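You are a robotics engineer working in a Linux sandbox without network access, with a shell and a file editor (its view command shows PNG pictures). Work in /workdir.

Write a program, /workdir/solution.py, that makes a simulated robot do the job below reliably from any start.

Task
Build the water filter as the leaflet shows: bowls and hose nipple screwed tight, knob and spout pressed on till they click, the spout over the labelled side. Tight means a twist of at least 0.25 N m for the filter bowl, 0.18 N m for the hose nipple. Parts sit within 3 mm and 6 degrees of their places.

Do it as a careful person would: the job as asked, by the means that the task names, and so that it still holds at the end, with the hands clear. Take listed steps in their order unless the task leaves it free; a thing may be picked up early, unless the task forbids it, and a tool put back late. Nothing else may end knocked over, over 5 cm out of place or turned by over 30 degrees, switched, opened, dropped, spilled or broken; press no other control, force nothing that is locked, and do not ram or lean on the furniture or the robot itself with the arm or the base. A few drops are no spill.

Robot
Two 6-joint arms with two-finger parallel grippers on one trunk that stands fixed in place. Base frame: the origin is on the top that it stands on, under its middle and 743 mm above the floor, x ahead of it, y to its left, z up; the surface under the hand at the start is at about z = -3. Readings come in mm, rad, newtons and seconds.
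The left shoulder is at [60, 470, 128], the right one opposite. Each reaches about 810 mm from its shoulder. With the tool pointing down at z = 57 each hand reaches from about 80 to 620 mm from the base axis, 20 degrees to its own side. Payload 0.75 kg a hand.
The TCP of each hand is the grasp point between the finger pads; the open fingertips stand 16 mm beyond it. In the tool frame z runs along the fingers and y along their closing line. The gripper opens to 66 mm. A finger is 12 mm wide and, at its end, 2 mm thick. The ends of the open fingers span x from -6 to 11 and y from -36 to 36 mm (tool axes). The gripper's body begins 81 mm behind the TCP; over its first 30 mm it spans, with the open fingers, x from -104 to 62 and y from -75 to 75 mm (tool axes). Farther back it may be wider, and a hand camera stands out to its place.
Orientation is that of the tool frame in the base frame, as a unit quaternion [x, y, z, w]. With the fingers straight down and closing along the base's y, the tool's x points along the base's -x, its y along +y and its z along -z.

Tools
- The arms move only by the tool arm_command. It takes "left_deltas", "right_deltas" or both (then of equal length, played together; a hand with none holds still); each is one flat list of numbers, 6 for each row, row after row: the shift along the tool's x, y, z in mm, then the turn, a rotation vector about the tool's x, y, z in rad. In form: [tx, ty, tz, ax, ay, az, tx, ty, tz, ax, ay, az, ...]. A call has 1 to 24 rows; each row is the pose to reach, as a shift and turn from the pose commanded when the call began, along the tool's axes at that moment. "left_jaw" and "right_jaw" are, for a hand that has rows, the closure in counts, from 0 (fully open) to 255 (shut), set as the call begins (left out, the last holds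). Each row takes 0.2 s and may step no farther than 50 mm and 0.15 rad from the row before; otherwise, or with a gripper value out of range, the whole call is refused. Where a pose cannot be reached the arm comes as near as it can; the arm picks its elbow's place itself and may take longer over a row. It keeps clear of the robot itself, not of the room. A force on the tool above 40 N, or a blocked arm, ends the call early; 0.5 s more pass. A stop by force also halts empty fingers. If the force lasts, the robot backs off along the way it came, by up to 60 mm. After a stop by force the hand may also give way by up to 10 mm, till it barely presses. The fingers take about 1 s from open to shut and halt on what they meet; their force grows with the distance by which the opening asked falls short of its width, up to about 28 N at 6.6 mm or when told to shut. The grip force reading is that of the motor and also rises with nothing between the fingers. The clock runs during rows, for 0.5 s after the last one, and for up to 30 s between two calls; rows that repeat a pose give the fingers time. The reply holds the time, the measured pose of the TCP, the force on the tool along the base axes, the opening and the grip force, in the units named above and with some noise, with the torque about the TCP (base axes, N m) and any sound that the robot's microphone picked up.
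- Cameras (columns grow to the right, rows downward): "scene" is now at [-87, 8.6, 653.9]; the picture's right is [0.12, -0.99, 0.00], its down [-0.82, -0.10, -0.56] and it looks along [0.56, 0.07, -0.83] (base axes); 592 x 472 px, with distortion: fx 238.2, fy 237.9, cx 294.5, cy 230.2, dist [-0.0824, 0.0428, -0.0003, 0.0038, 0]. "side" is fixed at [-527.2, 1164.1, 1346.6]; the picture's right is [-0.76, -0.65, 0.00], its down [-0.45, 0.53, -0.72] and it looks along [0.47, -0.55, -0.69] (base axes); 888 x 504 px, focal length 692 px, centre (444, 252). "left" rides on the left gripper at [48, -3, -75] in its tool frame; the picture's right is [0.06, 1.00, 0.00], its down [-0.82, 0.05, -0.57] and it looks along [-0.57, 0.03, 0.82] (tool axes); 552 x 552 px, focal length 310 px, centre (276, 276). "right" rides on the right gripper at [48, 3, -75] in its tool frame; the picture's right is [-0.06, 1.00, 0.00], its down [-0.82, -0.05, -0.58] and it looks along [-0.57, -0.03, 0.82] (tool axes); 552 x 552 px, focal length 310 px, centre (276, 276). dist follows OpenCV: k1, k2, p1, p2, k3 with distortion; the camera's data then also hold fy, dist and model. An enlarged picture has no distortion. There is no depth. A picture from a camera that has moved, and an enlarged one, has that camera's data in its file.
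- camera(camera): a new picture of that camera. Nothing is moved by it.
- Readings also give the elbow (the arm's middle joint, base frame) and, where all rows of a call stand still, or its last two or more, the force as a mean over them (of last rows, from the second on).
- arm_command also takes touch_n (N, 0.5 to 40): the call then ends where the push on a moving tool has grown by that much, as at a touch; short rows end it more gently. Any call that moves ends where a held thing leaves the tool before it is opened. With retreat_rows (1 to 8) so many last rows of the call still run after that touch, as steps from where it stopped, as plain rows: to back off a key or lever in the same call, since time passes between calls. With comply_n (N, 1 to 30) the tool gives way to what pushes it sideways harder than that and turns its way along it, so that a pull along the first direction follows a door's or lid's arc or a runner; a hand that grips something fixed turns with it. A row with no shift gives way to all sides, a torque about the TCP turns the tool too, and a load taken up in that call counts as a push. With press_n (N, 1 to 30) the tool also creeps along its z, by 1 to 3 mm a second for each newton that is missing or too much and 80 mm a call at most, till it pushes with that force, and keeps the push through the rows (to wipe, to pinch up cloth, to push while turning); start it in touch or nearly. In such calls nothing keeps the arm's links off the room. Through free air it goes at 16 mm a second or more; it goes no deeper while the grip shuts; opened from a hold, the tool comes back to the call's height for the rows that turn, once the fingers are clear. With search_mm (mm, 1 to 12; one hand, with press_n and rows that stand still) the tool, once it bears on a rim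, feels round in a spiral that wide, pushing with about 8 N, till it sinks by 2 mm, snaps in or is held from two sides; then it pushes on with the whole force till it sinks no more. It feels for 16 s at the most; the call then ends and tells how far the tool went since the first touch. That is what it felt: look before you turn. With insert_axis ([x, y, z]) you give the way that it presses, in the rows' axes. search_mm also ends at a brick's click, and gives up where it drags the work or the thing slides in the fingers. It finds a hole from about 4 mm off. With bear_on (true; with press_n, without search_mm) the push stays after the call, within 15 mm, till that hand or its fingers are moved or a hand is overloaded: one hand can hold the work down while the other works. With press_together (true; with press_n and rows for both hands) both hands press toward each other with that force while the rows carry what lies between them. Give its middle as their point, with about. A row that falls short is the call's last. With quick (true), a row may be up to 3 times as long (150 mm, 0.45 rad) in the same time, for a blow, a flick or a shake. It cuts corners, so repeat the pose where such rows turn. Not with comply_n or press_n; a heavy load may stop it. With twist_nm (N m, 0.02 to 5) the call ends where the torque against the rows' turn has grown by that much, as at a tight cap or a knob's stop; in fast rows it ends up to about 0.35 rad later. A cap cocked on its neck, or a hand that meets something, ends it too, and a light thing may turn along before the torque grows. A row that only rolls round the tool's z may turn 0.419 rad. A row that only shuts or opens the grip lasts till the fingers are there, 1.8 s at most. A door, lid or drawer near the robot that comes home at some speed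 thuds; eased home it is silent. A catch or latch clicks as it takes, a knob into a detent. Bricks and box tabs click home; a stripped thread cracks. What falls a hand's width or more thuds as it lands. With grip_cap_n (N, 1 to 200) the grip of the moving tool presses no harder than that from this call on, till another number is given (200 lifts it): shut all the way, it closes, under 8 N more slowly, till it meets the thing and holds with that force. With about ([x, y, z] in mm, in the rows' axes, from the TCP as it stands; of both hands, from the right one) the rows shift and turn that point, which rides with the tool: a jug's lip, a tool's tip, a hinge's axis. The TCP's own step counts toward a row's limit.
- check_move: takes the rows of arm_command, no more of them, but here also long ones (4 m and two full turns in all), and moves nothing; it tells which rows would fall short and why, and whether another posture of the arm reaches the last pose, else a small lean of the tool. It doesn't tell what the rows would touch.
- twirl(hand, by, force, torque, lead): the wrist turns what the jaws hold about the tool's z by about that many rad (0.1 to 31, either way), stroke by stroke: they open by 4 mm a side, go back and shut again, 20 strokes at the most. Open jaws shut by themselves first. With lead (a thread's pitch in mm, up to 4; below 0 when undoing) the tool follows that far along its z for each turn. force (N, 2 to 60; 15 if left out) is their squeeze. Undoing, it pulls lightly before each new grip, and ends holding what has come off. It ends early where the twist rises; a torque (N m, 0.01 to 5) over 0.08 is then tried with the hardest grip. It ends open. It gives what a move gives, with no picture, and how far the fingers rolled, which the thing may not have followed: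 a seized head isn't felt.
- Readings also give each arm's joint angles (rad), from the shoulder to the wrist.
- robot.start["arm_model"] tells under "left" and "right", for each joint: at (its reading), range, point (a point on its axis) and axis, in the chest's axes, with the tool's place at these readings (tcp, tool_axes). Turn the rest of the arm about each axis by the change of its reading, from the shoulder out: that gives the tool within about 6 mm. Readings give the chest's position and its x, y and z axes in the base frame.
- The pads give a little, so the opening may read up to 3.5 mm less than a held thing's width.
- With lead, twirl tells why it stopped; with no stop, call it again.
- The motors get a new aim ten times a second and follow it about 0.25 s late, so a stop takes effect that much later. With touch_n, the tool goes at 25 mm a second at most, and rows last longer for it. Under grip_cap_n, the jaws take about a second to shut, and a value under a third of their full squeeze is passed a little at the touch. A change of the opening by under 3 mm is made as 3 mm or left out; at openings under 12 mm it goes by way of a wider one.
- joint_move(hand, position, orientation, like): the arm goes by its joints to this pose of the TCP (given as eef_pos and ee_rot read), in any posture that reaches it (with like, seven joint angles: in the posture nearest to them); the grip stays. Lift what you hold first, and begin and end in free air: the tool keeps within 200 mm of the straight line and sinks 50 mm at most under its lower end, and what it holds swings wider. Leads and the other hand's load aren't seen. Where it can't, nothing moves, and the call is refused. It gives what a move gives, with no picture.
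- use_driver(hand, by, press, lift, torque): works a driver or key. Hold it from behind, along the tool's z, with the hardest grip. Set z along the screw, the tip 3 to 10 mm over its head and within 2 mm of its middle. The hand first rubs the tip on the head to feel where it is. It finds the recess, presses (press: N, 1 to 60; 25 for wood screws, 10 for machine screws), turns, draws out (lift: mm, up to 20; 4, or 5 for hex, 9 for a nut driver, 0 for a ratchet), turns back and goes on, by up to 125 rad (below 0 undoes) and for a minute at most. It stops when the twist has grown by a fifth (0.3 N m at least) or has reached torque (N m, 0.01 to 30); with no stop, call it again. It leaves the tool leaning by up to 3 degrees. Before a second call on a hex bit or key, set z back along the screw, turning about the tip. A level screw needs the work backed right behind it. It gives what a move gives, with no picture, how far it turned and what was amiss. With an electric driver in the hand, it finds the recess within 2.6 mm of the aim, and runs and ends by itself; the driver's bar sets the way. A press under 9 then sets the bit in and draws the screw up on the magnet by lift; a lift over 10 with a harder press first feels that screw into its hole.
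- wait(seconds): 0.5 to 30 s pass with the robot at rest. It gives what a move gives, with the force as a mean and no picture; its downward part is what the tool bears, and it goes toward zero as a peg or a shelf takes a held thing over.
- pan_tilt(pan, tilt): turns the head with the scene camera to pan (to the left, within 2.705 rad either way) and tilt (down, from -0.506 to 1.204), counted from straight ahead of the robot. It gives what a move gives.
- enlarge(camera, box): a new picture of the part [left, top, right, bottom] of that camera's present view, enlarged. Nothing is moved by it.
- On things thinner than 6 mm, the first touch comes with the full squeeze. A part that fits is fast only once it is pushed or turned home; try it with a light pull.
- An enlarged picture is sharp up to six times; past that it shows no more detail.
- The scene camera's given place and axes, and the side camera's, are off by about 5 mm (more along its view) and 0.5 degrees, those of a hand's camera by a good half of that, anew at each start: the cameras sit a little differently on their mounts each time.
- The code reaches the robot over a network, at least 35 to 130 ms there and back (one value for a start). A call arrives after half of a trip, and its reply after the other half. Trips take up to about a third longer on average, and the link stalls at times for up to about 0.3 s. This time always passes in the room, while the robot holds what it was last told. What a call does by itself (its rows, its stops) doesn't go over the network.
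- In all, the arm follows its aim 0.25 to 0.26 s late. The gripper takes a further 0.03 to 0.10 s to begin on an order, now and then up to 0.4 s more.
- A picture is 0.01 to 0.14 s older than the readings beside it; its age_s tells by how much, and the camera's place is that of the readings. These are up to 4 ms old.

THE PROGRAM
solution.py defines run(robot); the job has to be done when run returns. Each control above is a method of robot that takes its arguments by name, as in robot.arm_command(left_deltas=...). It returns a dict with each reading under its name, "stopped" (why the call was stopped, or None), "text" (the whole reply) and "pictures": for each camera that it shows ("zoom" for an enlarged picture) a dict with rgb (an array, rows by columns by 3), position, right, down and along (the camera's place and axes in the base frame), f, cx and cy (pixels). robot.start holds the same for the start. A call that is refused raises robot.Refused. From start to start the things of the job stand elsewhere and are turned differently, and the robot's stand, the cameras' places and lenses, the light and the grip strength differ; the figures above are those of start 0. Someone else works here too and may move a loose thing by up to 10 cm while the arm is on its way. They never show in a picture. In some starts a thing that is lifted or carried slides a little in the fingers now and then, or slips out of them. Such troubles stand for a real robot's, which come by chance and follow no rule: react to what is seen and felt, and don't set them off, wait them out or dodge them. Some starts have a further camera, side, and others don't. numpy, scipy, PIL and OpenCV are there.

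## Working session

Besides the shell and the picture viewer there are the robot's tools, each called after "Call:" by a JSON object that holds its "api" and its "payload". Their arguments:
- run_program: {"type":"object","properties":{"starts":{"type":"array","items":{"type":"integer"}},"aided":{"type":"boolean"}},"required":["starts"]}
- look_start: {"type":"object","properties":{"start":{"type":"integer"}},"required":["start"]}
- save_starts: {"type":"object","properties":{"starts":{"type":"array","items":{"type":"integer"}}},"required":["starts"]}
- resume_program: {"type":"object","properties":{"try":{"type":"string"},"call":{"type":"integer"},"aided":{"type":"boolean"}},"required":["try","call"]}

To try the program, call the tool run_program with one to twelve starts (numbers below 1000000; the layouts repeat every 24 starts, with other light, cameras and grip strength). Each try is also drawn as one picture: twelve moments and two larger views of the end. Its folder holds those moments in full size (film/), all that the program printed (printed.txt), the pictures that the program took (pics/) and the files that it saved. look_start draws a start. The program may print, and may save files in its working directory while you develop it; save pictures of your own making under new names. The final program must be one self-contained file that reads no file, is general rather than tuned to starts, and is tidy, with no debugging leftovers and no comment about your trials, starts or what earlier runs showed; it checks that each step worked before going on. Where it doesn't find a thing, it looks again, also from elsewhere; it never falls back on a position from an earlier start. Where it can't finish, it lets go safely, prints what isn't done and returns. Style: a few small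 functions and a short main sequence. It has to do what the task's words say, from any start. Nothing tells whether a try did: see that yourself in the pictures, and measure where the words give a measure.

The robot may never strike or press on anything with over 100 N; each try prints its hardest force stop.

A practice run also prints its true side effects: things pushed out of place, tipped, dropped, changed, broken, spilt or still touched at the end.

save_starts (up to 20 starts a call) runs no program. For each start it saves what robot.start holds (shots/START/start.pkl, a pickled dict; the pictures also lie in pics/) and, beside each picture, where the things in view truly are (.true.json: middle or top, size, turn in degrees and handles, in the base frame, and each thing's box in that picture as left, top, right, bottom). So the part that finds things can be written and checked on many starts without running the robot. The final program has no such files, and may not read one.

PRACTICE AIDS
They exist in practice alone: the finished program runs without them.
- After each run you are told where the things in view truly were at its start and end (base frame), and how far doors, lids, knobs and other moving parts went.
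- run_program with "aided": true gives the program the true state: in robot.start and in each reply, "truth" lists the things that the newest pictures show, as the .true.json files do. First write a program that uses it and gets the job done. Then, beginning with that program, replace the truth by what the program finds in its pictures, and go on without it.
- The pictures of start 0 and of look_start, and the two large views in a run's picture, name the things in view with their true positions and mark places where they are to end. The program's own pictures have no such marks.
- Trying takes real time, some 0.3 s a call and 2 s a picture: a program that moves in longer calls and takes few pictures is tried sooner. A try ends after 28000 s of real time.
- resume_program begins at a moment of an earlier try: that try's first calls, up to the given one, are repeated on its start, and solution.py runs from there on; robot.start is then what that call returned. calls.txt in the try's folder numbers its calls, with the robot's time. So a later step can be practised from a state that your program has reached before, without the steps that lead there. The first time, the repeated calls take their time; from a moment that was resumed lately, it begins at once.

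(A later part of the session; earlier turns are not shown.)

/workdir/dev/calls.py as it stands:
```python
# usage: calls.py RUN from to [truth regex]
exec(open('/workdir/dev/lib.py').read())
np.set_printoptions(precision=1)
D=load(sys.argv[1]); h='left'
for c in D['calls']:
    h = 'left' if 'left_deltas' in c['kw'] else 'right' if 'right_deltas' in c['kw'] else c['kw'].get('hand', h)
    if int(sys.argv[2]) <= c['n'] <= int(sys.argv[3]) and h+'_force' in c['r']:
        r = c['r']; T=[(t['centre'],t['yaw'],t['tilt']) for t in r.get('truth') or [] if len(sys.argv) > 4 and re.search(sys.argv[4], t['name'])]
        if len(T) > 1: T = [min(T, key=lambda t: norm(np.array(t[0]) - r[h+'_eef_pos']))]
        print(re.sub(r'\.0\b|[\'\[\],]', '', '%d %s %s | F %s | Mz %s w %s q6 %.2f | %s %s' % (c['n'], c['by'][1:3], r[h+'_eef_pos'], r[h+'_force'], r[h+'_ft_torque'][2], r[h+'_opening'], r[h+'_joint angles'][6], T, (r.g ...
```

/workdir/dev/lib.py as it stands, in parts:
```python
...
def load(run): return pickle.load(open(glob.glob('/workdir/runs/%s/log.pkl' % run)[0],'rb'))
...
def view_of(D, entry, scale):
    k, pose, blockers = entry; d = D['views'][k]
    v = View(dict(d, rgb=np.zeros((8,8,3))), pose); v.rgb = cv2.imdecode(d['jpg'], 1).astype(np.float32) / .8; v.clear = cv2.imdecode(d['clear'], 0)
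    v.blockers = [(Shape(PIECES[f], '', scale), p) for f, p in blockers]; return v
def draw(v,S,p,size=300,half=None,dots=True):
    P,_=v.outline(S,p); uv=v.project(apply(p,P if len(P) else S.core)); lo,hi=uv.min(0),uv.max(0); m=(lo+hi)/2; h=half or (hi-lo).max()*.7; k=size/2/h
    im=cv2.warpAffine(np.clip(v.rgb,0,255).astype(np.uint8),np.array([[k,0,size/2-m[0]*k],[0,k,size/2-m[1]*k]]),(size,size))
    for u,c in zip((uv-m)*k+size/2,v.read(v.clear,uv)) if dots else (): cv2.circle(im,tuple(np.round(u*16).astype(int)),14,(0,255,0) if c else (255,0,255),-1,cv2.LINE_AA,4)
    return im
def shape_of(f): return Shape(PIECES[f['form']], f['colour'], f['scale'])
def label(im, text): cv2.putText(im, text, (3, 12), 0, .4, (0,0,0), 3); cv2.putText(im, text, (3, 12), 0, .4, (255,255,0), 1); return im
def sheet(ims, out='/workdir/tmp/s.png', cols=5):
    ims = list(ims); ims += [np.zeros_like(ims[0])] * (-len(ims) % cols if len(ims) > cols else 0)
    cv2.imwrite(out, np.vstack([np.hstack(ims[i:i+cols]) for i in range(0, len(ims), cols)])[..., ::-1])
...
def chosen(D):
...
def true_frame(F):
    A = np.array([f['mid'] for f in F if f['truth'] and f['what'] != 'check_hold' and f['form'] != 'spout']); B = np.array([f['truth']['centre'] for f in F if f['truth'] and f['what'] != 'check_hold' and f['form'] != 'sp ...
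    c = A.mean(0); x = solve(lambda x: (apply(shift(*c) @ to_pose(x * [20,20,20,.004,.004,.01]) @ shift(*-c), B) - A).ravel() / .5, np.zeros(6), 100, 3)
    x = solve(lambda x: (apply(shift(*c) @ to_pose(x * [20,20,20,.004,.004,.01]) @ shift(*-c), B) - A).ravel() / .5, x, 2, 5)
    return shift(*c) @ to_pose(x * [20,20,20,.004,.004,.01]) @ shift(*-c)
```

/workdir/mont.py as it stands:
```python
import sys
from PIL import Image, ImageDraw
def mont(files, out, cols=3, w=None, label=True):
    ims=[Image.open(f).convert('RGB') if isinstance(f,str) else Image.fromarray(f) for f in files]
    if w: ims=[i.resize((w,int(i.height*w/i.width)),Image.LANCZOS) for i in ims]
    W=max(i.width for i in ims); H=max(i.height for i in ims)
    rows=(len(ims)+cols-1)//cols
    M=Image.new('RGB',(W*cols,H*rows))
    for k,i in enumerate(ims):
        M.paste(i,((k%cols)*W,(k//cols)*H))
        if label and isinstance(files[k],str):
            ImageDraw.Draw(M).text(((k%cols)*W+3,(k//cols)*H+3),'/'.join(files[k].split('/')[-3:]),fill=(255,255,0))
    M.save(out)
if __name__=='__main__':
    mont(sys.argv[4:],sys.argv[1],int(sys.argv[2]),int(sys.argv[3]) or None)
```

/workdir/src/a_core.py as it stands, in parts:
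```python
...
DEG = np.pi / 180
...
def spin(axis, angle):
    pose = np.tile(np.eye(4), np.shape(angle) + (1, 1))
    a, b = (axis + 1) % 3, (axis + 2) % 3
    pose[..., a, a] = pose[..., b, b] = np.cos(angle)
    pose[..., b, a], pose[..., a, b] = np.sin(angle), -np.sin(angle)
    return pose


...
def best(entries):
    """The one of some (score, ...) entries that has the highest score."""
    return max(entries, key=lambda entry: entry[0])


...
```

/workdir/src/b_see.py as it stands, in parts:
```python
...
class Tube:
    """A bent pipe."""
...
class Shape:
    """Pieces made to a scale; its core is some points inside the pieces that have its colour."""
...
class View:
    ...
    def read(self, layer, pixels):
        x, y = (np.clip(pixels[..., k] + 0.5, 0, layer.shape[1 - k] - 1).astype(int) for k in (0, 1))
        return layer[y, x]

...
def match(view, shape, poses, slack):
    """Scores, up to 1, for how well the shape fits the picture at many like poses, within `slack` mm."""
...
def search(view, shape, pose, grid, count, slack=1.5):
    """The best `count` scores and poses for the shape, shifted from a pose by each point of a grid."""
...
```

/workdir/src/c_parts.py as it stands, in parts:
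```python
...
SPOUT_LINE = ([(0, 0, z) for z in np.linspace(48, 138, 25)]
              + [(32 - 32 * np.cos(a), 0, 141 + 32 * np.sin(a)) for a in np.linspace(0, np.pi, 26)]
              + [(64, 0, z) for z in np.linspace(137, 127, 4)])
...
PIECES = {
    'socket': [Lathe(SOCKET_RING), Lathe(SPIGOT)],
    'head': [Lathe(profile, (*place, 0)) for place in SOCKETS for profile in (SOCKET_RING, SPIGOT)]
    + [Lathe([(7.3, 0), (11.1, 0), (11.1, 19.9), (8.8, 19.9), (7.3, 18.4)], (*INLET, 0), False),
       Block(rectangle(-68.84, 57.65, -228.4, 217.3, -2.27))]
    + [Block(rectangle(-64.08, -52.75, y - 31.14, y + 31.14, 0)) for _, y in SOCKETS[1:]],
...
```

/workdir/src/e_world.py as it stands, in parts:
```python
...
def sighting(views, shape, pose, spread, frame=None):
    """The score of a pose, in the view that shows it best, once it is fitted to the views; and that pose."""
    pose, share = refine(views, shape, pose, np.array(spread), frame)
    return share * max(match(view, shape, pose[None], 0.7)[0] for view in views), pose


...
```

```bash
cd /workdir && ./lg 022_start77 . 190 | sed -n '/STEP 15/,$p' | grep -v settle | head -60; for s in 73 77 78 82 53; do echo == $s; ./lg 022_start$s . 190 | grep -v settle | grep -B4 -A6 'TROUBLE the [pfrl]' | head -40; done
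```

```text
[876 1248s] === STEP 15 spout
[876 1248s] take spout right [319.7 -268.5 14.6] lean 2 cost 2.5 tilt 0.60
[880 1257s] see check_place spout r score 0.40 0.34 moved [0.1 0.2 0.2] tilt [-2.3 -0.6] head [47.3 -466.2 -19.1] gap 40.3
[883 1259s] see check_place spout r score 0.41 0.39 moved [-0.5 0. 0.5] tilt [-2.3 -0.5] head [46.8 -466.2 -18.5] gap 35.2
[893 1269s] see check_place spout r score 0.30 0.43 moved [-0.5 1.1 0.1] tilt [-1.3 -0.2] head [46.2 -464.9 -18.4] gap 8.1
[897 1274s] see put spout r score 0.29 0.42 0.38 0.46 moved [-0.8 0.6 0.1] tilt [-0.1 -1.1] head [-34. -192. 33.4] gap 8.1
[898 1274s] head line_up score 0.63 [-1.2 -0.09 0.32]
[907 1285s] lowered [0.2 -0.2 -0. ] F [0.6, 1.2, 3.0]
[908 1286s] push 6 [-0.2 -0.1 -1.5] F [-0.5, 3.7, 5.3]
[909 1286s] push 10 [-0.1 -0.2 -1.5] F [-2.6, -1.7, 6.3]
[910 1287s] push 14 [-0.1 -0.2 -1.6] F [0.6, 1.2, 9.8]
[911 1288s] push 18 [-0.1 -0.3 -1.6] F [0.8, 2.4, 12.7]
[912 1288s] push 22 [-0.1 -0.3 -1.7] F [0.0, 1.4, 15.5]
[913 1289s] push 26 [-0.1 -0.3 -1.7] F [0.3, 0.9, 17.9]
[914 1290s] push 30 [-0.1 -0.1 -1.9] F [1.2, 1.2, 20.3]
[915 1291s] NEWS ['push', 'press_home', 'press_spout', 'fasten'] None ['heard: snap']
[915 1291s] push 34 [0.3 -0. -2.7] F [2.8, 4.4, 22.1]
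[920 1296s] head inspect score 0.64 [-1.2 -0.09 0.33]
[922 1296s] see inspect spout r score 0.38 0.42 moved [0.3 0.3 -2. ] tilt [-0. 0.] head [-37. -187.8 0.3] gap 40.0
[922 1296s] TROUBLE the spout does not point over the labelled side ['press_spout', 'fasten', 'fit', 'persist', 'run', '<module>']
[925 1304s] head fit score 0.63 [-1.21 -0.07 0.32]
[933 1304s] STOCK 8 []
[933 1304s] take spout right [241.1 -16.3 32.4] lean 0 cost 2.5 tilt 0.75
[936 1309s] see check_place spout r score 0.44 0.46 moved [0.2 -0.2 0.4] tilt [0. 0.1] head [-36.8 -188.1 0.8] gap 40.0
[939 1312s] see check_place spout r score 0.44 0.42 moved [-0.1 -0.3 0.5] tilt [-0.1 0.4] head [-36.9 -188.4 1.3] gap 35.2
[948 1320s] see check_place spout r score 0.42 0.40 moved [0. 0.1 0.1] tilt [0.1 0.2] head [-36.8 -188.3 1.4] gap 8.1
[953 1327s] head inspect score 0.63 [-1.18 -0.08 0.33]
[955 1327s] see inspect spout r score 0.37 0.38 moved [0.3 0.6 -1.4] tilt [0.3 -0.9] head [-37. -187.6 1. ] gap 40.0
== 73
[435 664s] see inspect clay c l score 0.77 0.77 moved [-0.6 -0.4 -0.2] tilt [0.4 0.1] head [-0.6 -101.4 -1. ] gap 61.0
[435 664s] === STEP 8 plug
[435 664s] take plug left [162.5 -169.1 -3.5] lean 0 cost 1.3 tilt 0.45
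[437 669s] see check_place plug l score 0.00 0.00 moved [0. 0. 0.] tilt [-0. 0.] head [-128. -191.7 -39.3] gap 40.0
[437 669s] TROUBLE the plug is not where it was ['check_place', 'grasp', 'move', 'bring', 'fit', 'persist']
[441 677s] head fit score 0.81 [-0.4 -0.22 0.06]
[449 677s] STOCK 8 [('plug', array([140.5, -119.3, -3.5]), 0)]
[449 677s] take plug left [140.5 -119.3 -3.5] lean 0 cost 1.0 tilt 0.30
[451 692s] see check_place plug l score 0.84 0.84 moved [-1. -0.3 -0.4] tilt [-0.1 0.2] head [-153.1 -140.5 -39.7] gap 40.0
[453 694s] see check_place plug l score 0.81 0.81 moved [0.4 0.4 -0.2] tilt [-0.2 0.2] head [-152.7 -140. -39.9] gap 31.0
[465 707s] see check_place plug l score 0.71 0.71 moved [0.4 -0.4 -0. ] tilt [-0.2 0.2] head [-152.3 -140.4 -39.9] gap 11.4
== 77
[707 1017s] === STEP 13 bowl
[707 1017s] take bowl right [521.5 -36.9 -3.6] lean 0 cost 0.8 tilt 0.60
[710 1028s] see check_place bowl r score 0.61 0.63 moved [0. 0.3 -0.3] tilt [0. -0.1] head [271.6 -213.2 -39.7] gap 54.8
[712 1030s] see check_place bowl r score 0.53 0.52 moved [-0.4 -0.2 -0. ] tilt [0.1 -0.1] head [271.2 -213.5 -39.7] gap 54.8
[718 1037s] TROUBLE the fingers do not get round the bowl ['grasp', 'move', 'bring', 'fit', 'persist', 'run']
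[721 1043s] head fit score 0.69 [-1.18 0.12 0.34]
[729 1043s] STOCK 8 []
[729 1043s] take bowl right [521.7 -35.2 -3.6] lean 0 cost 1.2 tilt 0.60
[731 1054s] see check_place bowl r score 0.61 0.62 moved [-0. -1.4 -0.2] tilt [0. -0.1] head [271.7 -213.2 -39.6] gap 54.8
[733 1057s] see check_place bowl r score 0.53 0.58 moved [0.4 0.2 -0.3] tilt [-0.1 -0.1] head [272.2 -213.1 -39.9] gap 54.8
[742 1066s] see check_place bowl r score 0.65 0.65 moved [-0.2 -0.1 -0. ] tilt [-0. -0.1] head [272. -213.2 -39.9] gap 35.2
== 78
[338 519s] see inspect clay c l score 0.75 0.76 moved [0. -0.6 -0.5] tilt [0.4 -0.1] head [0.1 -101.7 -1.2] gap 58.8
[338 519s] === STEP 8 plug
[338 519s] take plug left [161.2 -79.3 -4.7] lean 0 cost 0.8 tilt 0.15
[340 524s] see check_place plug l score -0.00 -0.00 moved [0. 0. 0.] tilt [-0. 0.] head [-117.8 -233.9 -39.3] gap 39.8
[340 524s] TROUBLE the plug is not where it was ['check_place', 'grasp', 'move', 'bring', 'fit', 'persist']
[343 531s] head fit score 0.75 [-0.62 0.02 0.15]
[351 531s] STOCK 8 [('plug', array([174.1, 11. , -4.7]), 0)]
[351 531s] take plug left [154.8 -140.1 -4.7] lean 0 cost 1.4 tilt 0.30
[353 547s] see check_place plug l score 0.71 0.73 moved [-1.6 -0.9 -0.5] tilt [-0.1 -0. ] head [-120.7 -300.8 -39.8] gap 39.8
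[355 549s] see check_place plug l score 0.70 0.70 moved [0.1 0.2 0. ] tilt [-0.1 -0. ] head [-120.6 -300.6 -39.8] gap 29.9
[364 558s] see check_place plug l score 0.67 0.67 moved [-0.5 -0.3 0. ] tilt [-0.1 -0. ] head [-121.2 -300.9 -39.8] gap 11.2
== 82
[450 690s] === STEP 10 plug
[450 690s] take plug right [374.9 -192.4 -3.5] lean 0 cost 1.5 tilt -0.15
[453 698s] see check_place plug r score 0.76 0.81 moved [-0.1 -0.7 -0.7] tilt [0.1 -0. ] head [91.2 -281.3 -40. ] gap 40.0
[455 700s] see check_place plug r score -0.00 -0.00 moved [0. 0. 0.] tilt [0.1 -0. ] head [91.2 -281.3 -40. ] gap 31.2
[455 700s] TROUBLE the plug is not where it was ['check_place', 'grasp', 'move', 'bring', 'fit', 'persist']
[459 710s] head fit score 0.76 [-7.72 0.52 2.22]
[467 710s] STOCK 8 [('plug', array([408.9, -254.5, -3.5]), 0)]
[467 710s] take plug right [408.9 -254.5 -3.5] lean 0 cost 3.2 tilt -0.45
[470 727s] see check_place plug r score 0.76 0.76 moved [-0. -1.1 -0. ] tilt [-0. 0.] head [129.1 -342.3 -39.3] gap 41.1
[472 729s] see check_place plug r score 0.72 0.76 moved [0.2 -0.2 -0.3] tilt [0. -0.] head [129.3 -342.5 -39.6] gap 31.2
[477 734s] see check_place plug r score 0.70 0.70 moved [0. 0.7 -0.1] tilt [0. -0.1] head [129.3 -341.8 -39.7] gap 12.2
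[478 737s] TROUBLE the right arm finds no clear way ['route', 'go', 'carry', 'put', 'move', 'bring']
[492 758s] lowered [0.2 1. 0.4] F [-0.3, 0.9, 3.4]
[500 774s] head fit score 0.77 [-7.75 0.46 2.21]
[508 774s] STOCK 8 []
[508 774s] take plug right [409.2 -252.5 -3.5] lean 0 cost 4.0 tilt 0.75
[510 787s] see check_place plug r score 0.63 0.63 moved [-0.6 -1.2 -0.1] tilt [0. -0.] head [128.9 -340.3 -39.4] gap 40.0
[512 789s] see check_place plug r score 0.45 0.52 moved [-0.4 0.2 -0.3] tilt [0.1 0.2] head [128.5 -340.1 -39.7] gap 31.2
== 53
[348 518s] see check_place carbon l score 0.83 0.83 moved [-0.7 -1.7 -0.3] tilt [0.2 -0. ] head [184.2 362.6 -39.6] gap 58.9
[350 520s] see check_place carbon l score 0.83 0.83 moved [0. 0. -0.2] tilt [0.2 0. ] head [184.2 362.6 -39.8] gap 58.9
[355 526s] see check_place carbon l score 0.84 0.84 moved [-0.3 -0.1 -0. ] tilt [0.2 0. ] head [183.9 362.5 -39.8] gap 39.0
[356 528s] NEWS ['follow', 'glide', 'lift', 'move'] stopped in row 6 (left hand): the held thing left the tool;
[356 528s] TROUBLE the left arm was stopped: stopped in row 6 (left hand): the held thing left the tool;
[361 533s] head fit score 0.85 [-3.31 0.81 1.03]
[369 533s] STOCK 8 [('carbon cartridge', array([421.3, 613. , 17.7]), 90)]
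[369 533s] take carbon cartridge left [421.3 613. 17.7] lean 90 cost 2.1 tilt -0.60
[371 569s] see check_place carbon l score 0.69 0.71 moved [0.4 -1.2 -2.1] tilt [-1.3 -57.3] head [191.2 494.9 -17.6] gap 58.9
[373 571s] see check_place carbon l score 0.77 0.78 moved [0.3 0.1 -0.1] tilt [-1.3 -57.3] head [191.5 495. -17.7] gap 58.9
[383 581s] see check_place carbon l score 0.70 0.70 moved [-0. 0.7 -0.8] tilt [-0.7 -57.3] head [191.5 495.8 -18.6] gap 39.4
```

```bash
cd /workdir && cat > dev/spoutyaw.py <<'EOF'
exec(open('/workdir/dev/lib.py').read())
for run in sys.argv[1:]:
    D=load(run); F=chosen(D); T=true_frame(F); dy=np.arctan2(T[1,0],T[0,0])/DEG
    out=[]
    for f in F:
        if f['form']=='spout' and f['truth']:
            y=np.arctan2(f['pose'][1,0],f['pose'][0,0])/DEG; y0=np.arctan2(f['first']['start'][1,0],f['first']['start'][0,0])/DEG
            w=lambda a:(a+180)%360-180
            out.append('%s[%d] t%.0f/%d pre%+.1f e%+.1f s%.2f'%(f['what'][-4:],f['n'],f['truth']['yaw'],f['truth']['tilt'],w(y0+90-f['truth']['yaw']-dy),w(y+90-f['truth']['yaw']-dy),f['score']))
    print(run[-2:],' | '.join(out))
EOF
python dev/spoutyaw.py $(cd runs; ls -d 022_* 021_start4[8] 021_start5[01256]); python dev/calls.py 022_start77 711 719 bowl | cut -c1-200;  python dev/calls.py 022_start53 352 358 carbon | cut -c1-200; for s in 73 77 78 81 82 83 54 53 79 80; do ./lg 022_start$s . 150 | sed -n '/STEP 1 /,/STEP 2 /p' | grep -E 'tightened|NEWS|head inspect' | tail -4 | sed -e "s/\['roll.*hand)//" | tr '\n' ' '; echo; done
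```

```text
48 rasp[802] t-87/2 pre-0.0 e+0.6 s0.45 | rasp[805] t-87/2 pre+0.6 e+0.7 s0.44 | rasp[812] t-87/2 pre+0.7 e-1.2 s0.42 | hold[816] t-93/1 pre-0.4 e+0.9 s0.31 | pect[846] t-96/0 pre+2.8 e+0.3 s0.39
50 rasp[846] t-65/2 pre+0.3 e+0.8 s0.41 | rasp[849] t-65/2 pre+0.8 e+0.2 s0.42 | rasp[855] t-65/2 pre+0.2 e+0.1 s0.35 | hold[859] t-90/4 pre-0.5 e+0.4 s0.42 | pect[881] t-92/0 pre+1.4 e-0.0 s0.45
51 rasp[804] t-127/2 pre-0.0 e-0.1 s0.52 | rasp[807] t-127/2 pre-0.1 e-0.0 s0.47 | rasp[814] t-127/1 pre-0.0 e+3.2 s0.41 | hold[818] t-96/0 pre+3.1 e-0.2 s0.35 | pect[841] t-95/0 pre+2.4 e+0.3 s0.42
52 rasp[772] t-121/2 pre+0.4 e-2.1 s0.41 | rasp[775] t-121/2 pre-2.1 e-2.8 s0.45 | rasp[780] t-122/2 pre-1.8 e+0.3 s0.43 | hold[784] t-90/1 pre+0.5 e+1.7 s0.36 | pect[809] t-91/0 pre+1.4 e+0.2 s0.44
55 rasp[831] t-60/2 pre-0.7 e-0.9 s0.54 | rasp[834] t-60/2 pre-0.9 e-0.6 s0.56 | rasp[842] t-60/1 pre-0.6 e-2.6 s0.49 | hold[846] t-84/1 pre-2.4 e+0.3 s0.38 | pect[871] t-88/0 pre+1.4 e+0.3 s0.45
56 rasp[774] t-58/2 pre-0.5 e-2.8 s0.40 | rasp[777] t-58/2 pre-2.8 e-3.2 s0.37 | rasp[783] t-58/1 pre-3.2 e-4.3 s0.39 | hold[787] t-82/1 pre-4.2 e-5.4 s0.36 | pect[812] t-83/0 pre-2.9 e+0.6 s0.44
53 rasp[873] t-62/2 pre-1.0 e-1.0 s0.39 | rasp[876] t-62/2 pre-1.0 e-1.7 s0.40 | rasp[885] t-61/1 pre-2.7 e-2.8 s0.27 | hold[889] t-85/1 pre-3.3 e-7.9 s0.36 | pect[915] t-81/0 pre-7.2 e-8.4 s0.39
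54 
73 rasp[891] t-102/2 pre+0.8 e+1.6 s0.37 | rasp[894] t-102/2 pre+1.6 e+2.0 s0.39 | rasp[900] t-101/1 pre+1.0 e+0.7 s0.34 | hold[904] t-92/2 pre+0.7 e-0.2 s0.46 | pect[925] t-92/0 pre+0.9 e+0.1 s0.44
77 rasp[880] t-62/2 pre-0.7 e-0.9 s0.40 | rasp[883] t-62/2 pre-0.9 e-1.0 s0.41 | rasp[893] t-61/1 pre-2.0 e-1.5 s0.43 | hold[897] t-88/1 pre-0.8 e-7.4 s0.42 | pect[922] t-82/0 pre-6.9 e+0.9 s0.42 | rasp[936] t-82/0 pre+0.9 e+0.7 s0.46 | rasp[939] t-82/0 pre+0.7 e+0.9 s0.44 | rasp[948] t-82/0 pre+0.9 e+0.4 s0.42 | pect[955] t-82/0 pre-7.0 e-10.1 s0.38
78 rasp[814] t-100/2 pre+0.7 e-0.3 s0.44 | rasp[817] t-100/2 pre-0.3 e+0.5 s0.45 | rasp[824] t-100/2 pre+0.5 e-1.1 s0.37 | hold[828] t-94/0 pre-0.4 e+1.3 s0.39 | pect[853] t-97/0 pre+2.4 e+1.1 s0.45
79 rasp[863] t-60/2 pre-0.2 e-0.9 s0.52 | rasp[866] t-60/2 pre-0.9 e-0.5 s0.52 | rasp[873] t-60/2 pre-0.5 e-1.5 s0.45 | hold[877] t-87/1 pre-2.1 e-0.8 s0.38 | pect[906] t-89/0 pre+0.3 e+0.9 s0.48
80 rasp[796] t-58/2 pre-0.6 e+0.4 s0.47 | rasp[799] t-58/2 pre+0.4 e+0.3 s0.46 | rasp[805] t-58/1 pre+0.3 e+0.6 s0.39 | hold[809] t-87/1 pre+0.8 e-0.1 s0.49 | pect[838] t-86/0 pre-0.3 e+0.3 s0.45
81 rasp[818] t-101/2 pre-0.3 e-0.4 s0.43 | rasp[821] t-101/2 pre-0.4 e-0.2 s0.43 | rasp[826] t-101/1 pre-0.2 e+0.0 s0.41 | hold[830] t-83/1 pre+0.5 e-1.2 s0.33 | pect[849] t-82/0 pre-0.8 e-0.6 s0.41
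82 rasp[862] t-78/2 pre-0.2 e+0.7 s0.53 | rasp[865] t-78/2 pre+0.7 e+0.3 s0.50 | rasp[869] t-78/2 pre+0.3 e-0.1 s0.42 | hold[873] t-92/1 pre-1.0 e+0.5 s0.41 | pect[900] t-95/0 pre+2.1 e+0.2 s0.49
83 rasp[908] t-57/2 pre-0.1 e-1.3 s0.44 | rasp[911] t-57/2 pre-1.3 e-1.3 s0.42 | rasp[919] t-57/1 pre-1.3 e-1.8 s0.44 | hold[923] t-82/1 pre-1.9 e+0.1 s0.40 | hold[934] t-84/1 pre-0.0 e-0.3 s0.40 | pect[957] t-85/0 pre+1.0 e+0.3 s0.41
711 follow glide 508.3 -42.2 160 | F -6.1 -6.8 -1 | Mz 0.11 w 54.8 q6 -0.07 | (516 -32 64 -86 0) 
713 follow nudge 505.9 -44.2 157.8 | F -3.4 -3.2 -4.3 | Mz -0.09 w 54.8 q6 -0.07 | (516 -32 64 -86 0) 
714 follow nudge 508.4 -43 157.7 | F 9.5 7.3 1.1 | Mz 0.03 w 54.8 q6 -0.07 | (516 -32 64 -86 0) 
715 follow nudge 506.8 -44.2 155.4 | F 12.3 10 0.2 | Mz 0.09 w 54.8 q6 -0.06 | (516 -32 64 -86 0) 
716 follow nudge 505.4 -46.1 155.9 | F 12 9.9 0.8 | Mz -0.07 w 54.8 q6 -0.07 | (516 -32 64 -86 0) 
717 follow nudge 503.6 -46.4 151.3 | F 2.8 2.4 2.7 | Mz 0.09 w 54.8 q6 -0.07 | (516 -32 64 -86 0) 
718 follow glide 514.4 -36.4 139.8 | F -9.6 -8.8 -1.6 | Mz 0.01 w 54.8 q6 -0.07 | (516 -32 64 -86 0) 
719 grip clear_hands 514.4 -36.4 139.7 | F 1.8 1.7 -0.7 | Mz -0.03 w 64.7 q6 -0.07 | (516 -32 64 -86 0) 
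352 follow glide 422.8 491 95.9 | F -4 0.5 1.3 | Mz -0.03 w 58.9 q6 -0.07 | (421 491 45 -101 0) 
353 follow nudge 422.7 491 95.9 | F 5.4 1.1 0.2 | Mz 0 w 58.9 q6 -0.07 | (421 491 45 -101 0) 
354 grip grasp 421.7 491.2 95.9 | F 4.8 0.4 0.5 | Mz -0.02 w 39 q6 -0.07 | (421 491 45 -101 0) 
356 follow glide 422.4 490.8 130.7 | F -2.1 -0.1 -1.7 | Mz -0.01 w 0 q6 -0.07 | (422 563 17 179 90) row 6 (left hand): the held thing left the tool; the comman
357 grip put_back 422.3 490.8 130.7 | F -2.3 0.1 -0.1 | Mz -0.01 w 0 q6 -0.07 | (422 563 17 179 90) 
358 grip clear_hands 423.1 490.9 131.2 | F 0.3 0.4 1 | Mz 0.03 w 10.1 q6 -0.07 | (422 563 17 179 90) 
[171 339s] NEWS : the torque grew by the amount asked; [175 343s] head inspect score 0.88 [-0.2 -0.23 0.07] [194 365s] tightened nipple 0.25 0.39/30 0.38/30 0.39/30 0.29/30 0.23/30 0.26/30 0.24/29 0.05/29 0.43/28 0.47/28 [195 365s] head inspect score 0.88 [-0.22 -0.2 0.08] 
[162 307s] NEWS : the torque grew by the amount asked; [166 311s] head inspect score 0.86 [-1. 0.03 0.33] [176 324s] tightened nipple 0.26 0.44/28 0.47/28 [177 324s] head inspect score 0.88 [-1. 0.05 0.34] 
[150 294s] NEWS : the torque grew by the amount asked; [154 298s] head inspect score 0.87 [-0.45 0.09 0.16] [168 313s] tightened nipple 0.25 0.33/29 0.43/29 0.30/29 0.43/29 [169 313s] head inspect score 0.87 [-0.46 0.08 0.16] 
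[161 308s] NEWS : the torque grew by the amount asked; [165 312s] head inspect score 0.89 [-0.46 0.22 0.17] [178 326s] tightened nipple 0.30 0.40/28 0.48/28 0.52/28 [179 326s] head inspect score 0.89 [-0.47 0.22 0.16] 
[165 326s] NEWS : the held thing left the tool; [169 330s] head inspect score 0.21 0.79 [-7.58 0.59 2.22] [199 382s] tightened nipple 0.20 0.14/31 0.22/31 0.26/30 0.24/30 0.21/30 0.26/30 0.15/30 0.31/30 0.32/30 0.47/30 0.34/30 0.36/31 0.35/31 0.29/31 0.33/ [200 382s] head inspect score 0.87 [-7.56 0.51 2.22] 
[164 301s] NEWS : the torque grew by the amount asked; [168 304s] head inspect score 0.87 [-1.3 0.57 0.45] [189 328s] tightened nipple 0.24 0.29/28 0.42/28 0.40/28 0.41/28 0.38/28 0.32/28 0.26/28 0.25/28 0.31/28 0.27/28 0.27/27 0.46/27 [190 328s] head inspect score 0.88 [-1.23 0.49 0.46] 
[170 314s] NEWS : the torque grew by the amount asked; [174 318s] head inspect score 0.88 [-0.97 0.23 0.32] [193 339s] tightened nipple 0.25 0.29/29 0.28/29 0.39/29 0.43/28 0.37/28 0.40/28 0.39/28 0.30/28 0.39/28 0.44/28 [194 339s] head inspect score 0.88 [-0.98 0.22 0.32] 
[153 223s] head inspect score 0.89 [-3.05 0.77 0.93] [196 340s] head inspect score 0.90 [-3.2 0.85 0.99] [207 354s] tightened nipple 0.32 0.50/27 0.55/27 [208 354s] head inspect score 0.88 [-3.31 0.85 1.02] 
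[163 312s] NEWS : the torque grew by the amount asked; [167 315s] head inspect score 0.88 [-0.54 -0.03 0.2 ] [186 339s] tightened nipple 0.25 0.37/29 0.27/29 0.32/29 0.28/29 0.30/29 0.31/29 0.25/29 0.32/29 0.35/29 0.43/29 0.43/29 [187 339s] head inspect score 0.88 [-0.58 -0.03 0.21] 
[128 199s] head inspect score 0.87 [-0.47 0.24 0.17] [160 291s] head inspect score 0.18 0.80 [-8.96 3.93 2.91] [183 333s] tightened nipple 0.24 0.35/28 0.40/28 0.35/28 0.31/28 0.39/28 0.35/28 0.28/28 0.32/28 0.30/28 0.38/27 0.42/27 0.42/27 [184 333s] head inspect score 0.89 [-8.96 3.88 2.89] 
```

```bash
cd /workdir && ./lg 022_start77 . 150 | grep -E '^\[(71[0-9]|73[0-9]|74[0-2]) ' | grep settle; python - <<'EOF'
exec(open('dev/lib.py').read())
ims=[]
for run,ns in (('022_start77',(897,955)),('022_start53',(889,))):
    D=load(run)
    for f in chosen(D):
        if f['n'] in ns:
            for e in f['views']:
                v=view_of(D,e,f['scale']); ims.append(label(draw(v,shape_of(f),f['pose'],480),'%s %d'%(run[-2:],f['n'])))
sheet(ims[0::2]+ims[1::2],cols=3)
EOF
```

```text
[717 1035s] settle grasp 5 [-0.7 0.4 -1. ]
[737 1061s] settle grasp 4 [0.7 0.2 0.6]
[740 1065s] settle grasp 2 [0.2 -0.5 0.1]
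```

View /workdir/tmp/s.png

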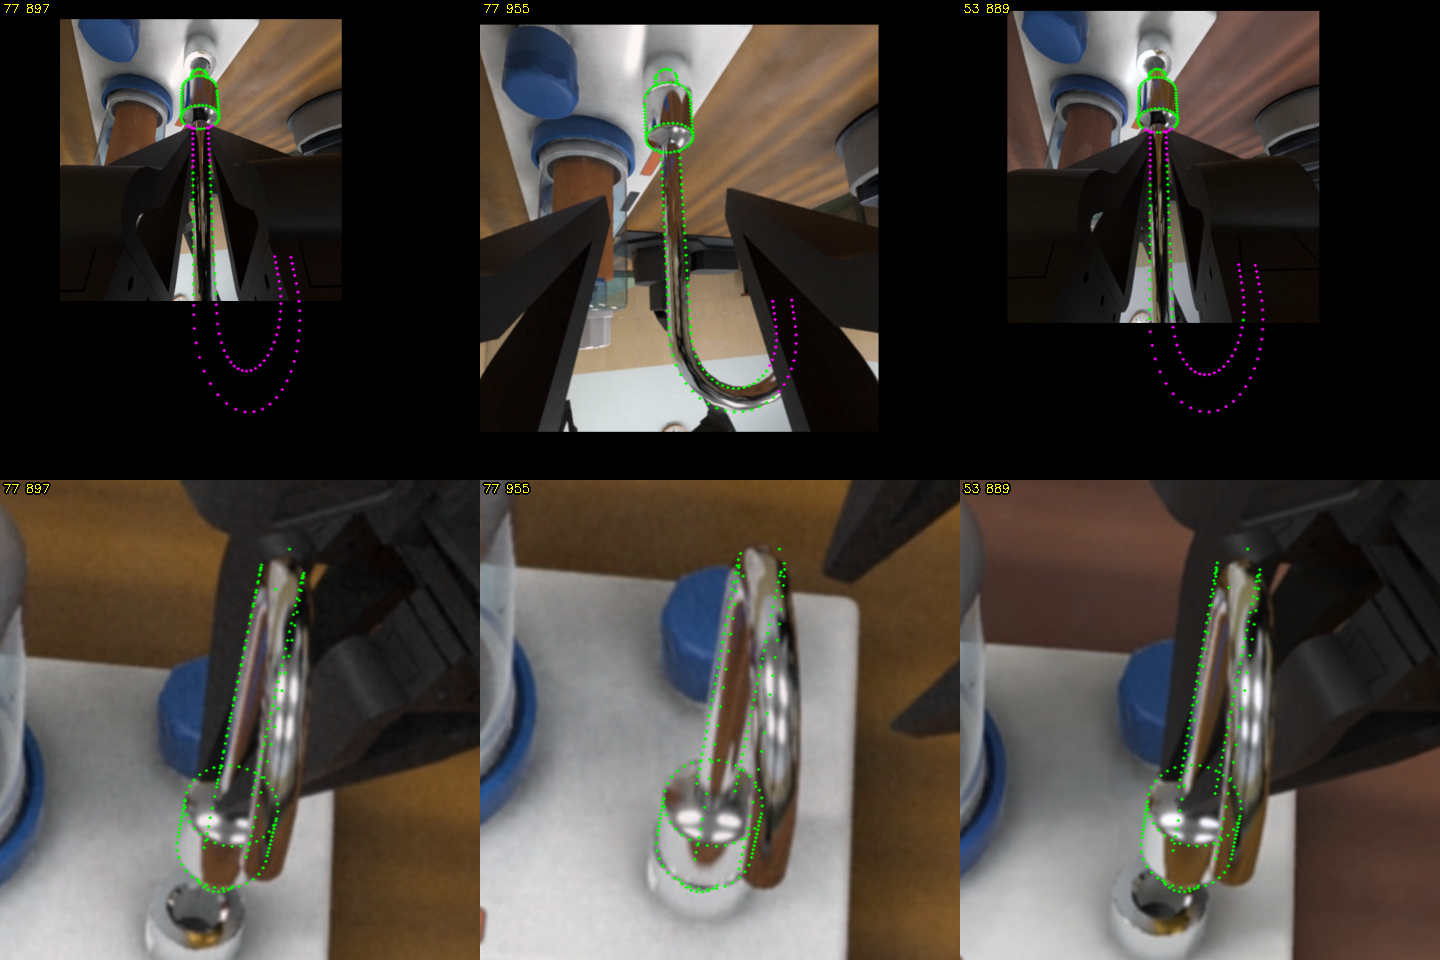

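```bash
cd /workdir && python dev/spoutyaw.py $(cd runs; ls -d 020_*) 2>&1 | cut -c1-600; for r in runs/02[12]_*; do grep -H SLIP $r/log.txt; done 2>/dev/null | cut -c1-80; python - <<'EOF'
exec(open('dev/lib.py').read())
D=load('022_start77')
for c in D['calls']:
    if 707<c['n']<=718 and c['control']=='arm_command':
        r=c['r']; print(c['n'],c['by'][2:4],np.array(c['kw'].get('right_deltas',[0]*6)[-6:])*[1,1,1,57,57,57],np.array(r['right_joint angles'])/DEG)
EOF
```

```text
24 
26 rasp[874] t-65/2 pre+0.3 e+7.6 s0.44 | rasp[877] t-65/2 pre+7.6 e+3.1 s0.46 | rasp[883] t-65/2 pre+3.1 e+3.1 s0.43 | hold[887] t-93/3 pre+3.1 e+3.1 s0.39 | pect[908] t-94/0 pre+3.8 e-0.6 s0.45
27 
28 rasp[805] t-121/2 pre+0.5 e-0.7 s0.45 | rasp[808] t-121/2 pre-0.7 e-0.7 s0.41 | rasp[817] t-121/1 pre-0.7 e-1.3 s0.40 | hold[821] t-85/20 pre-4.7 e-1.4 s0.10
Traceback (most recent call last):
  File "/workdir/dev/spoutyaw.py", line 3, in <module>
    D=load(run); F=chosen(D); T=true_frame(F); dy=np.arctan2(T[1,0],T[0,0])/DEG
  File "<string>", line 15, in load
IndexError: list index out of range
runs/021_start48/log.txt:[768 1358s]  SLIP 2.6 knob
runs/021_start50/log.txt:[809 1491s]  SLIP 2.5 knob
runs/021_start50/log.txt:[859 1563s]  SLIP 3.4 spout
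runs/021_start51/log.txt:[764 1394s]  SLIP 2.6 knob
runs/021_start52/log.txt:[784 1448s]  SLIP 3.0 spout
runs/022_start54/log.txt:[381 557s]  SLIP 4.1 plug
runs/022_start80/log.txt:[80 148s]  SLIP 3.4 sieve
runs/022_start82/log.txt:[331 548s]  SLIP 3.7 carbon cartridge
708 ['travel', 'go'] [0 0 0 0 0 0] [  0.4  -26.99   0.    98.2    0.17 108.12   0.11]
709 ['travel', 'go'] [-231.32  415.08  145.76  -13.33  -31.62  -44.96] [43.37 28.42  0.   66.12  1.09 52.83 -4.3 ]
711 ['glide', 'grasp'] [-6.45 -0.27 20.21 -0.01 -1.35  0.43] [43.37 31.51  0.   64.    0.92 49.9  -3.72]
713 ['nudge', 'settle'] [ -3.1   -0.34 -10.5    0.23  -0.39  -0.59] [43.37 31.63  0.   63.83  0.97 51.22 -3.9 ]
714 ['nudge', 'settle'] [-0.14 -0.17 -0.05  0.16 -0.49  0.25] [43.37 31.51  0.   64.23  0.8  49.68 -3.9 ]
715 ['nudge', 'settle'] [ 3.76  0.91 -0.17 -0.4   0.61  0.63] [43.37 31.51  0.   64.4   0.8  50.19 -3.38]
716 ['nudge', 'settle'] [ 1.62 -0.07 -0.41  0.24  0.03 -1.38] [43.37 31.    0.   65.32  0.69 49.79 -4.01]
717 ['nudge', 'settle'] [ 9.75  1.14 13.87 -0.39  1.7   1.22] [43.37 31.    0.   66.12  1.09 49.5  -4.01]
718 ['glide', 'grasp'] [-10.75  -1.48  17.57   0.28  -1.37  -0.37] [43.37 34.38  0.   62.68  0.97 48.87 -3.9 ]
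```

```bash
cd /workdir && cat > dev/t_yaw.py <<'EOF'
exec(open('/workdir/dev/lib.py').read())
w=lambda a:(a+180)%360-180
for run in sys.argv[1:]:
    D=load(run); F=chosen(D); T=true_frame(F); dy=np.arctan2(T[1,0],T[0,0])/DEG
    for f in F:
        if f['form']=='spout' and f['truth'] and f['what'] in('inspect',):
            V=[view_of(D,e,f['scale']) for e in f['views']]; V[0].least=.35; S=shape_of(f); p0=f['first']['start']
            err=lambda p:w(np.arctan2(p[1,0],p[0,0])/DEG+90-f['truth']['yaw']-dy)
            out=[]
            fits=[sighting(V,S,p0@spin(Z,a),[.7,.7,2,.005,.005,.02]) for a in np.arange(-18,19,3)*DEG]
            b=best(fits); far=[x for x in fits if abs(err(x[1])-err(b[1]))>4]
            tube=Shape(PIECES['spout'][1:],'',f['scale'])
            A=np.arange(-20,20.1,.5)*DEG; base=b[1]@spin(Z,-err(b[1])*DEG)
            m=np.array([[match(v,tube,(base@spin(Z,a))[None],.7)[0] for a in A] for v in V])
            print(run[-2:],f['n'],'multi %+.1f %.2f next %+.1f %.2f'%(err(b[1]),b[0],err(best(far)[1]),best(far)[0]),'scan hand %+.1f scene %+.1f both %+.1f'%tuple(A[k.argmax()]/DEG for k in (*m,m.sum(0))),flush=True)
EOF
python dev/t_yaw.py $(cd runs; ls -d 022_* 021_start4[8] 021_start5[01256])
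```

```text
48 846 multi +0.2 0.40 next -5.7 0.37 scan hand -4.5 scene +1.0 both +1.0
50 881 multi -0.8 0.43 next -10.0 0.40 scan hand -12.5 scene -2.0 both -2.5
51 841 multi -0.1 0.41 next -5.6 0.40 scan hand -5.0 scene +1.0 both +1.0
52 809 multi +0.8 0.45 next -10.3 0.40 scan hand -7.0 scene +0.5 both +0.0
55 871 multi +0.8 0.45 next -4.7 0.40 scan hand -3.5 scene +0.5 both +0.5
56 812 multi -8.1 0.43 next +0.3 0.42 scan hand +9.0 scene +1.0 both +1.0
53 915 multi +0.6 0.44 next -8.3 0.38 scan hand +20.0 scene +1.0 both +1.5
73 925 multi -1.8 0.41 next -8.1 0.37 scan hand -6.0 scene -1.0 both -7.5
77 922 multi +0.9 0.42 next +11.4 0.39 scan hand +16.5 scene +0.0 both +0.0
77 955 multi +1.0 0.44 next +9.7 0.37 scan hand -5.0 scene +1.5 both +1.5
78 853 multi +0.5 0.46 next +9.1 0.40 scan hand -3.0 scene +1.0 both +0.5
79 906 multi +0.4 0.46 next -8.2 0.42 scan hand -8.5 scene +1.0 both +1.0
80 838 multi +0.1 0.43 next -5.7 0.42 scan hand +19.0 scene +1.0 both +1.0
81 849 multi -0.8 0.39 next +8.1 0.34 scan hand -11.5 scene -2.0 both -2.0
82 900 multi -0.0 0.46 next +4.7 0.44 scan hand -7.0 scene +0.5 both -8.0
83 957 multi +0.9 0.40 next -4.8 0.37 scan hand -7.0 scene +1.0 both +1.0
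```

```bash
cd /workdir && cat > dev/t_yaw.py <<'EOF'
exec(open('/workdir/dev/lib.py').read())
w=lambda a:(a+180)%360-180
for run in sys.argv[1:]:
    D=load(run); F=chosen(D); T=true_frame(F); dy=np.arctan2(T[1,0],T[0,0])/DEG; out=[]
    for f in F:
        if f['form']=='spout' and f['truth'] and f['what'] in('inspect','check_hold'):
            V=[view_of(D,e,f['scale']) for e in f['views']]; V[0].least=.35; S=shape_of(f); p0=f['first']['start']
            err=lambda p:w(np.arctan2(p[1,0],p[0,0])/DEG+90-f['truth']['yaw']-dy)
            s='%s'%f['what'][-4:]
            for k in (0,25):
              tube=Shape([Tube(SPOUT_LINE[k:],4.9)],'',f['scale'])
              A=np.arange(-20,20.1,.5)*DEG; base=f['pose']@spin(Z,-err(f['pose'])*DEG)
              for slack in (.7,1.5):
                m=np.array([match(V[1],tube,(base@spin(Z,a))[None],slack)[0] for a in A]); b=A[m.argmax()]
                s+=' %+.1f(%.2f)'%(b/DEG,m.max()-m[abs(A-b)>4*DEG].max())
            out.append(s)
    print(run[-2:],' | '.join(out),flush=True)
EOF
python dev/t_yaw.py $(cd runs; ls -d 022_* 021_start4[8] 021_start5[01256])
```

```text
48 hold +1.0(0.01) +1.0(0.02) +1.0(0.09) +1.0(0.05) | pect +1.0(0.07) +1.5(0.04) +1.0(0.16) +1.5(0.09)
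50 hold +0.5(0.17) +0.0(0.10) +0.5(0.33) +0.5(0.23) | pect -0.5(0.23) -0.5(0.13) -0.5(0.39) -0.5(0.21)
51 hold +0.0(0.02) +0.0(0.00) +0.5(0.02) +0.5(0.01) | pect +1.0(0.08) +2.0(0.05) +1.0(0.15) +2.0(0.10)
52 hold +2.0(0.06) +2.0(0.05) +2.0(0.09) +2.0(0.09) | pect +0.5(0.10) +1.0(0.09) +0.5(0.15) +1.0(0.15)
55 hold +0.5(0.07) +0.5(0.04) +0.5(0.15) +0.5(0.06) | pect +1.0(0.08) +1.5(0.06) +1.0(0.14) +1.5(0.11)
56 hold -1.0(0.07) +0.0(0.02) -1.0(0.11) +0.0(0.05) | pect +0.5(0.06) +1.0(0.05) +0.5(0.12) +1.5(0.09)
53 hold +0.5(0.02) +1.5(0.01) +0.5(0.10) +0.5(0.02) | pect +1.0(0.03) +0.5(0.04) +0.5(0.09) +0.5(0.07)
54 
73 hold -0.5(0.14) -1.0(0.12) -0.5(0.33) -1.0(0.21) | pect +0.0(0.13) +1.0(0.08) +0.0(0.23) +1.0(0.15)
77 hold +1.0(0.02) -6.5(0.01) +0.5(0.03) -6.5(0.00) | pect +1.0(0.04) +1.0(0.06) +1.0(0.08) +1.0(0.09) | pect -1.5(0.04) -0.5(0.03) -1.5(0.06) -1.0(0.06)
78 hold +1.5(0.03) +1.5(0.02) +1.0(0.11) +1.0(0.07) | pect +1.5(0.13) +1.5(0.09) +1.5(0.21) +1.5(0.16)
79 hold -0.5(0.05) -0.5(0.04) -0.5(0.13) -0.5(0.07) | pect +1.0(0.10) +1.5(0.05) +1.0(0.15) +1.5(0.10)
80 hold +0.5(0.03) +0.5(0.01) +0.5(0.06) +0.5(0.04) | pect +0.5(0.11) +1.5(0.05) +1.0(0.19) +1.0(0.12)
81 hold -1.0(0.12) -1.5(0.11) -1.0(0.21) -1.5(0.20) | pect -1.5(0.19) -1.0(0.11) -1.0(0.35) -1.0(0.19)
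82 hold +1.0(0.05) +1.0(0.02) +0.5(0.11) +0.5(0.05) | pect +1.0(0.08) +2.0(0.07) +1.0(0.13) +1.5(0.11)
83 hold -6.5(0.04) -6.0(0.02) +0.5(0.01) -6.0(0.02) | hold -1.0(0.00) -1.0(0.00) -1.0(0.06) -1.0(0.04) | pect +0.5(0.08) +0.5(0.06) +0.5(0.18) +0.5(0.14)
```

```bash
cd /workdir && cat > dev/presses.py <<'EOF'
exec(open('/workdir/dev/lib.py').read())
for run in sys.argv[1:]:
    D=load(run); out={}
    for c in D['calls']:
        if 'press_home' in c['by'] :
            h='left' if 'left_deltas' in c['kw'] else 'right'; r=c['r']
            T=min((t for t in r['truth'] if re.search('knob|spout|plug|sieve',t['name']) and (('spout' in t['name'])==('press_spout' in c['by']))),key=lambda t:norm(np.array(t['centre'])-r[h+'_eef_pos']),default=dict(name='?',tilt=-1))
            tilt=np.arccos(-Rotation.from_quat(r[h+'_ee_rot']).as_matrix()[2,2])
            out.setdefault(T['name'][-5:],['lean %.2f'%tilt]).append('%d/%d%s'%(r[h+'_force'][2],T['tilt'],'*' if 'heard' in r['text'] else ''))
    print(run[-2:],' | '.join(k+' '+' '.join(v[:14]) for k,v in out.items()))
EOF
python dev/presses.py $(cd runs; ls -d 022_* 021_start4[8] 021_start5[01256])
```

```text
48  knob lean 0.01 5/0 14/0 14/0 16/0 16/0 18/0* | spout lean 0.75 4/1 6/1 11/0 12/0 12/0 17/0 16/0*
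50  plug lean 0.03 11/1 11/1 12/2 13/1 15/0 20/0 21/0 22/0 |  knob lean 0.03 7/0 8/0 12/0 13/0 13/0 18/0* | spout lean 0.71 7/1 6/1 5/1 10/1 15/1 13/1 11/0*
51  knob lean 0.33 9/0 11/1 14/1 16/3* | spout lean 0.80 5/2 10/2 11/2 8/0*
52  knob lean 0.05 4/0 9/0 9/0 13/0 16/0 19/0 18/0* | spout lean 0.76 7/1 8/1 9/1 13/1 14/1 17/0 21/1 22/0*
55  plug lean 0.06 9/1 9/1 10/1 16/1 18/1 17/1 24/0 24/0 |  knob lean 0.02 7/0 6/0 12/0 14/0 17/0 19/0* | spout lean 0.74 8/1 8/0 13/0 15/0 16/0 17/0 21/1 23/0*
56  knob lean 0.37 6/0 10/1 11/3 13/3* | spout lean 0.62 5/2 7/2 9/2 11/2 11/0*
53  knob lean 0.03 11/1 10/0 16/1 14/1 18/1* | spout lean 0.59 8/1 11/1 14/1 14/1 16/1 17/0*
54  knob lean 0.31 11/1 14/2 16/8 15/8 18/8 21/8 21/8 24/8 28/8 29/8 31/8 32/8 35/8
73  plug lean 0.03 9/1 10/1 17/0 15/0 20/0 20/0 23/0 28/0 |  knob lean 0.03 2/0 3/0 6/0 11/0 13/0 16/0 17/0* | spout lean 0.75 9/0 10/0 11/0 16/0 16/0*
77  plug lean 0.03 7/0 10/0 15/0 14/1 19/1 22/2 24/1 23/1 |  knob lean 0.03 7/0 12/0 8/1 14/0 17/0 18/0 22/0 23/0* | spout lean 0.56 5/1 6/0 9/0 12/0 15/1 17/1 20/0 22/0*
78  knob lean 0.30 6/1 10/1 11/8 15/8 18/8 19/8 22/8 23/8 23/8 29/8 30/8 34/8 8/1 | spout lean 0.75 6/1 8/1 10/1 13/1 15/0 16/0 19/1 20/0*
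79  knob lean 0.02 7/0 7/1 15/1 16/1 17/1 20/1* | spout lean 0.72 0/0 4/0 8/0 12/1 13/1 15/1 15/0*
80  knob lean 0.37 4/4 9/6 13/7 13/7 17/7 19/7 23/7 21/7 27/7 29/7 31/7 32/7 33/7 | spout lean 0.61 5/1 8/1 10/1 12/1 14/1 17/1 19/1 20/0*
81  knob lean 0.07 7/0 10/0 11/0 15/0 16/0 18/1* | spout lean 0.69 9/2 8/2 11/2 11/0*
82  knob lean 0.03 2/0 6/0 7/0 14/0 13/0 17/0 19/0* | spout lean 0.72 6/0 9/0 13/0 15/0 16/0 18/0 21/0*
83  plug lean 0.00 11/2 12/2 14/1 15/1 19/1 19/0 19/0 24/0 |  knob lean 0.29 9/1 11/3 13/8 14/8 18/8 21/8 23/8 23/8 26/8 30/8 29/8 31/7 35/7 | spout lean 0.76 7/1 10/1 11/1 13/1 17/0*
```

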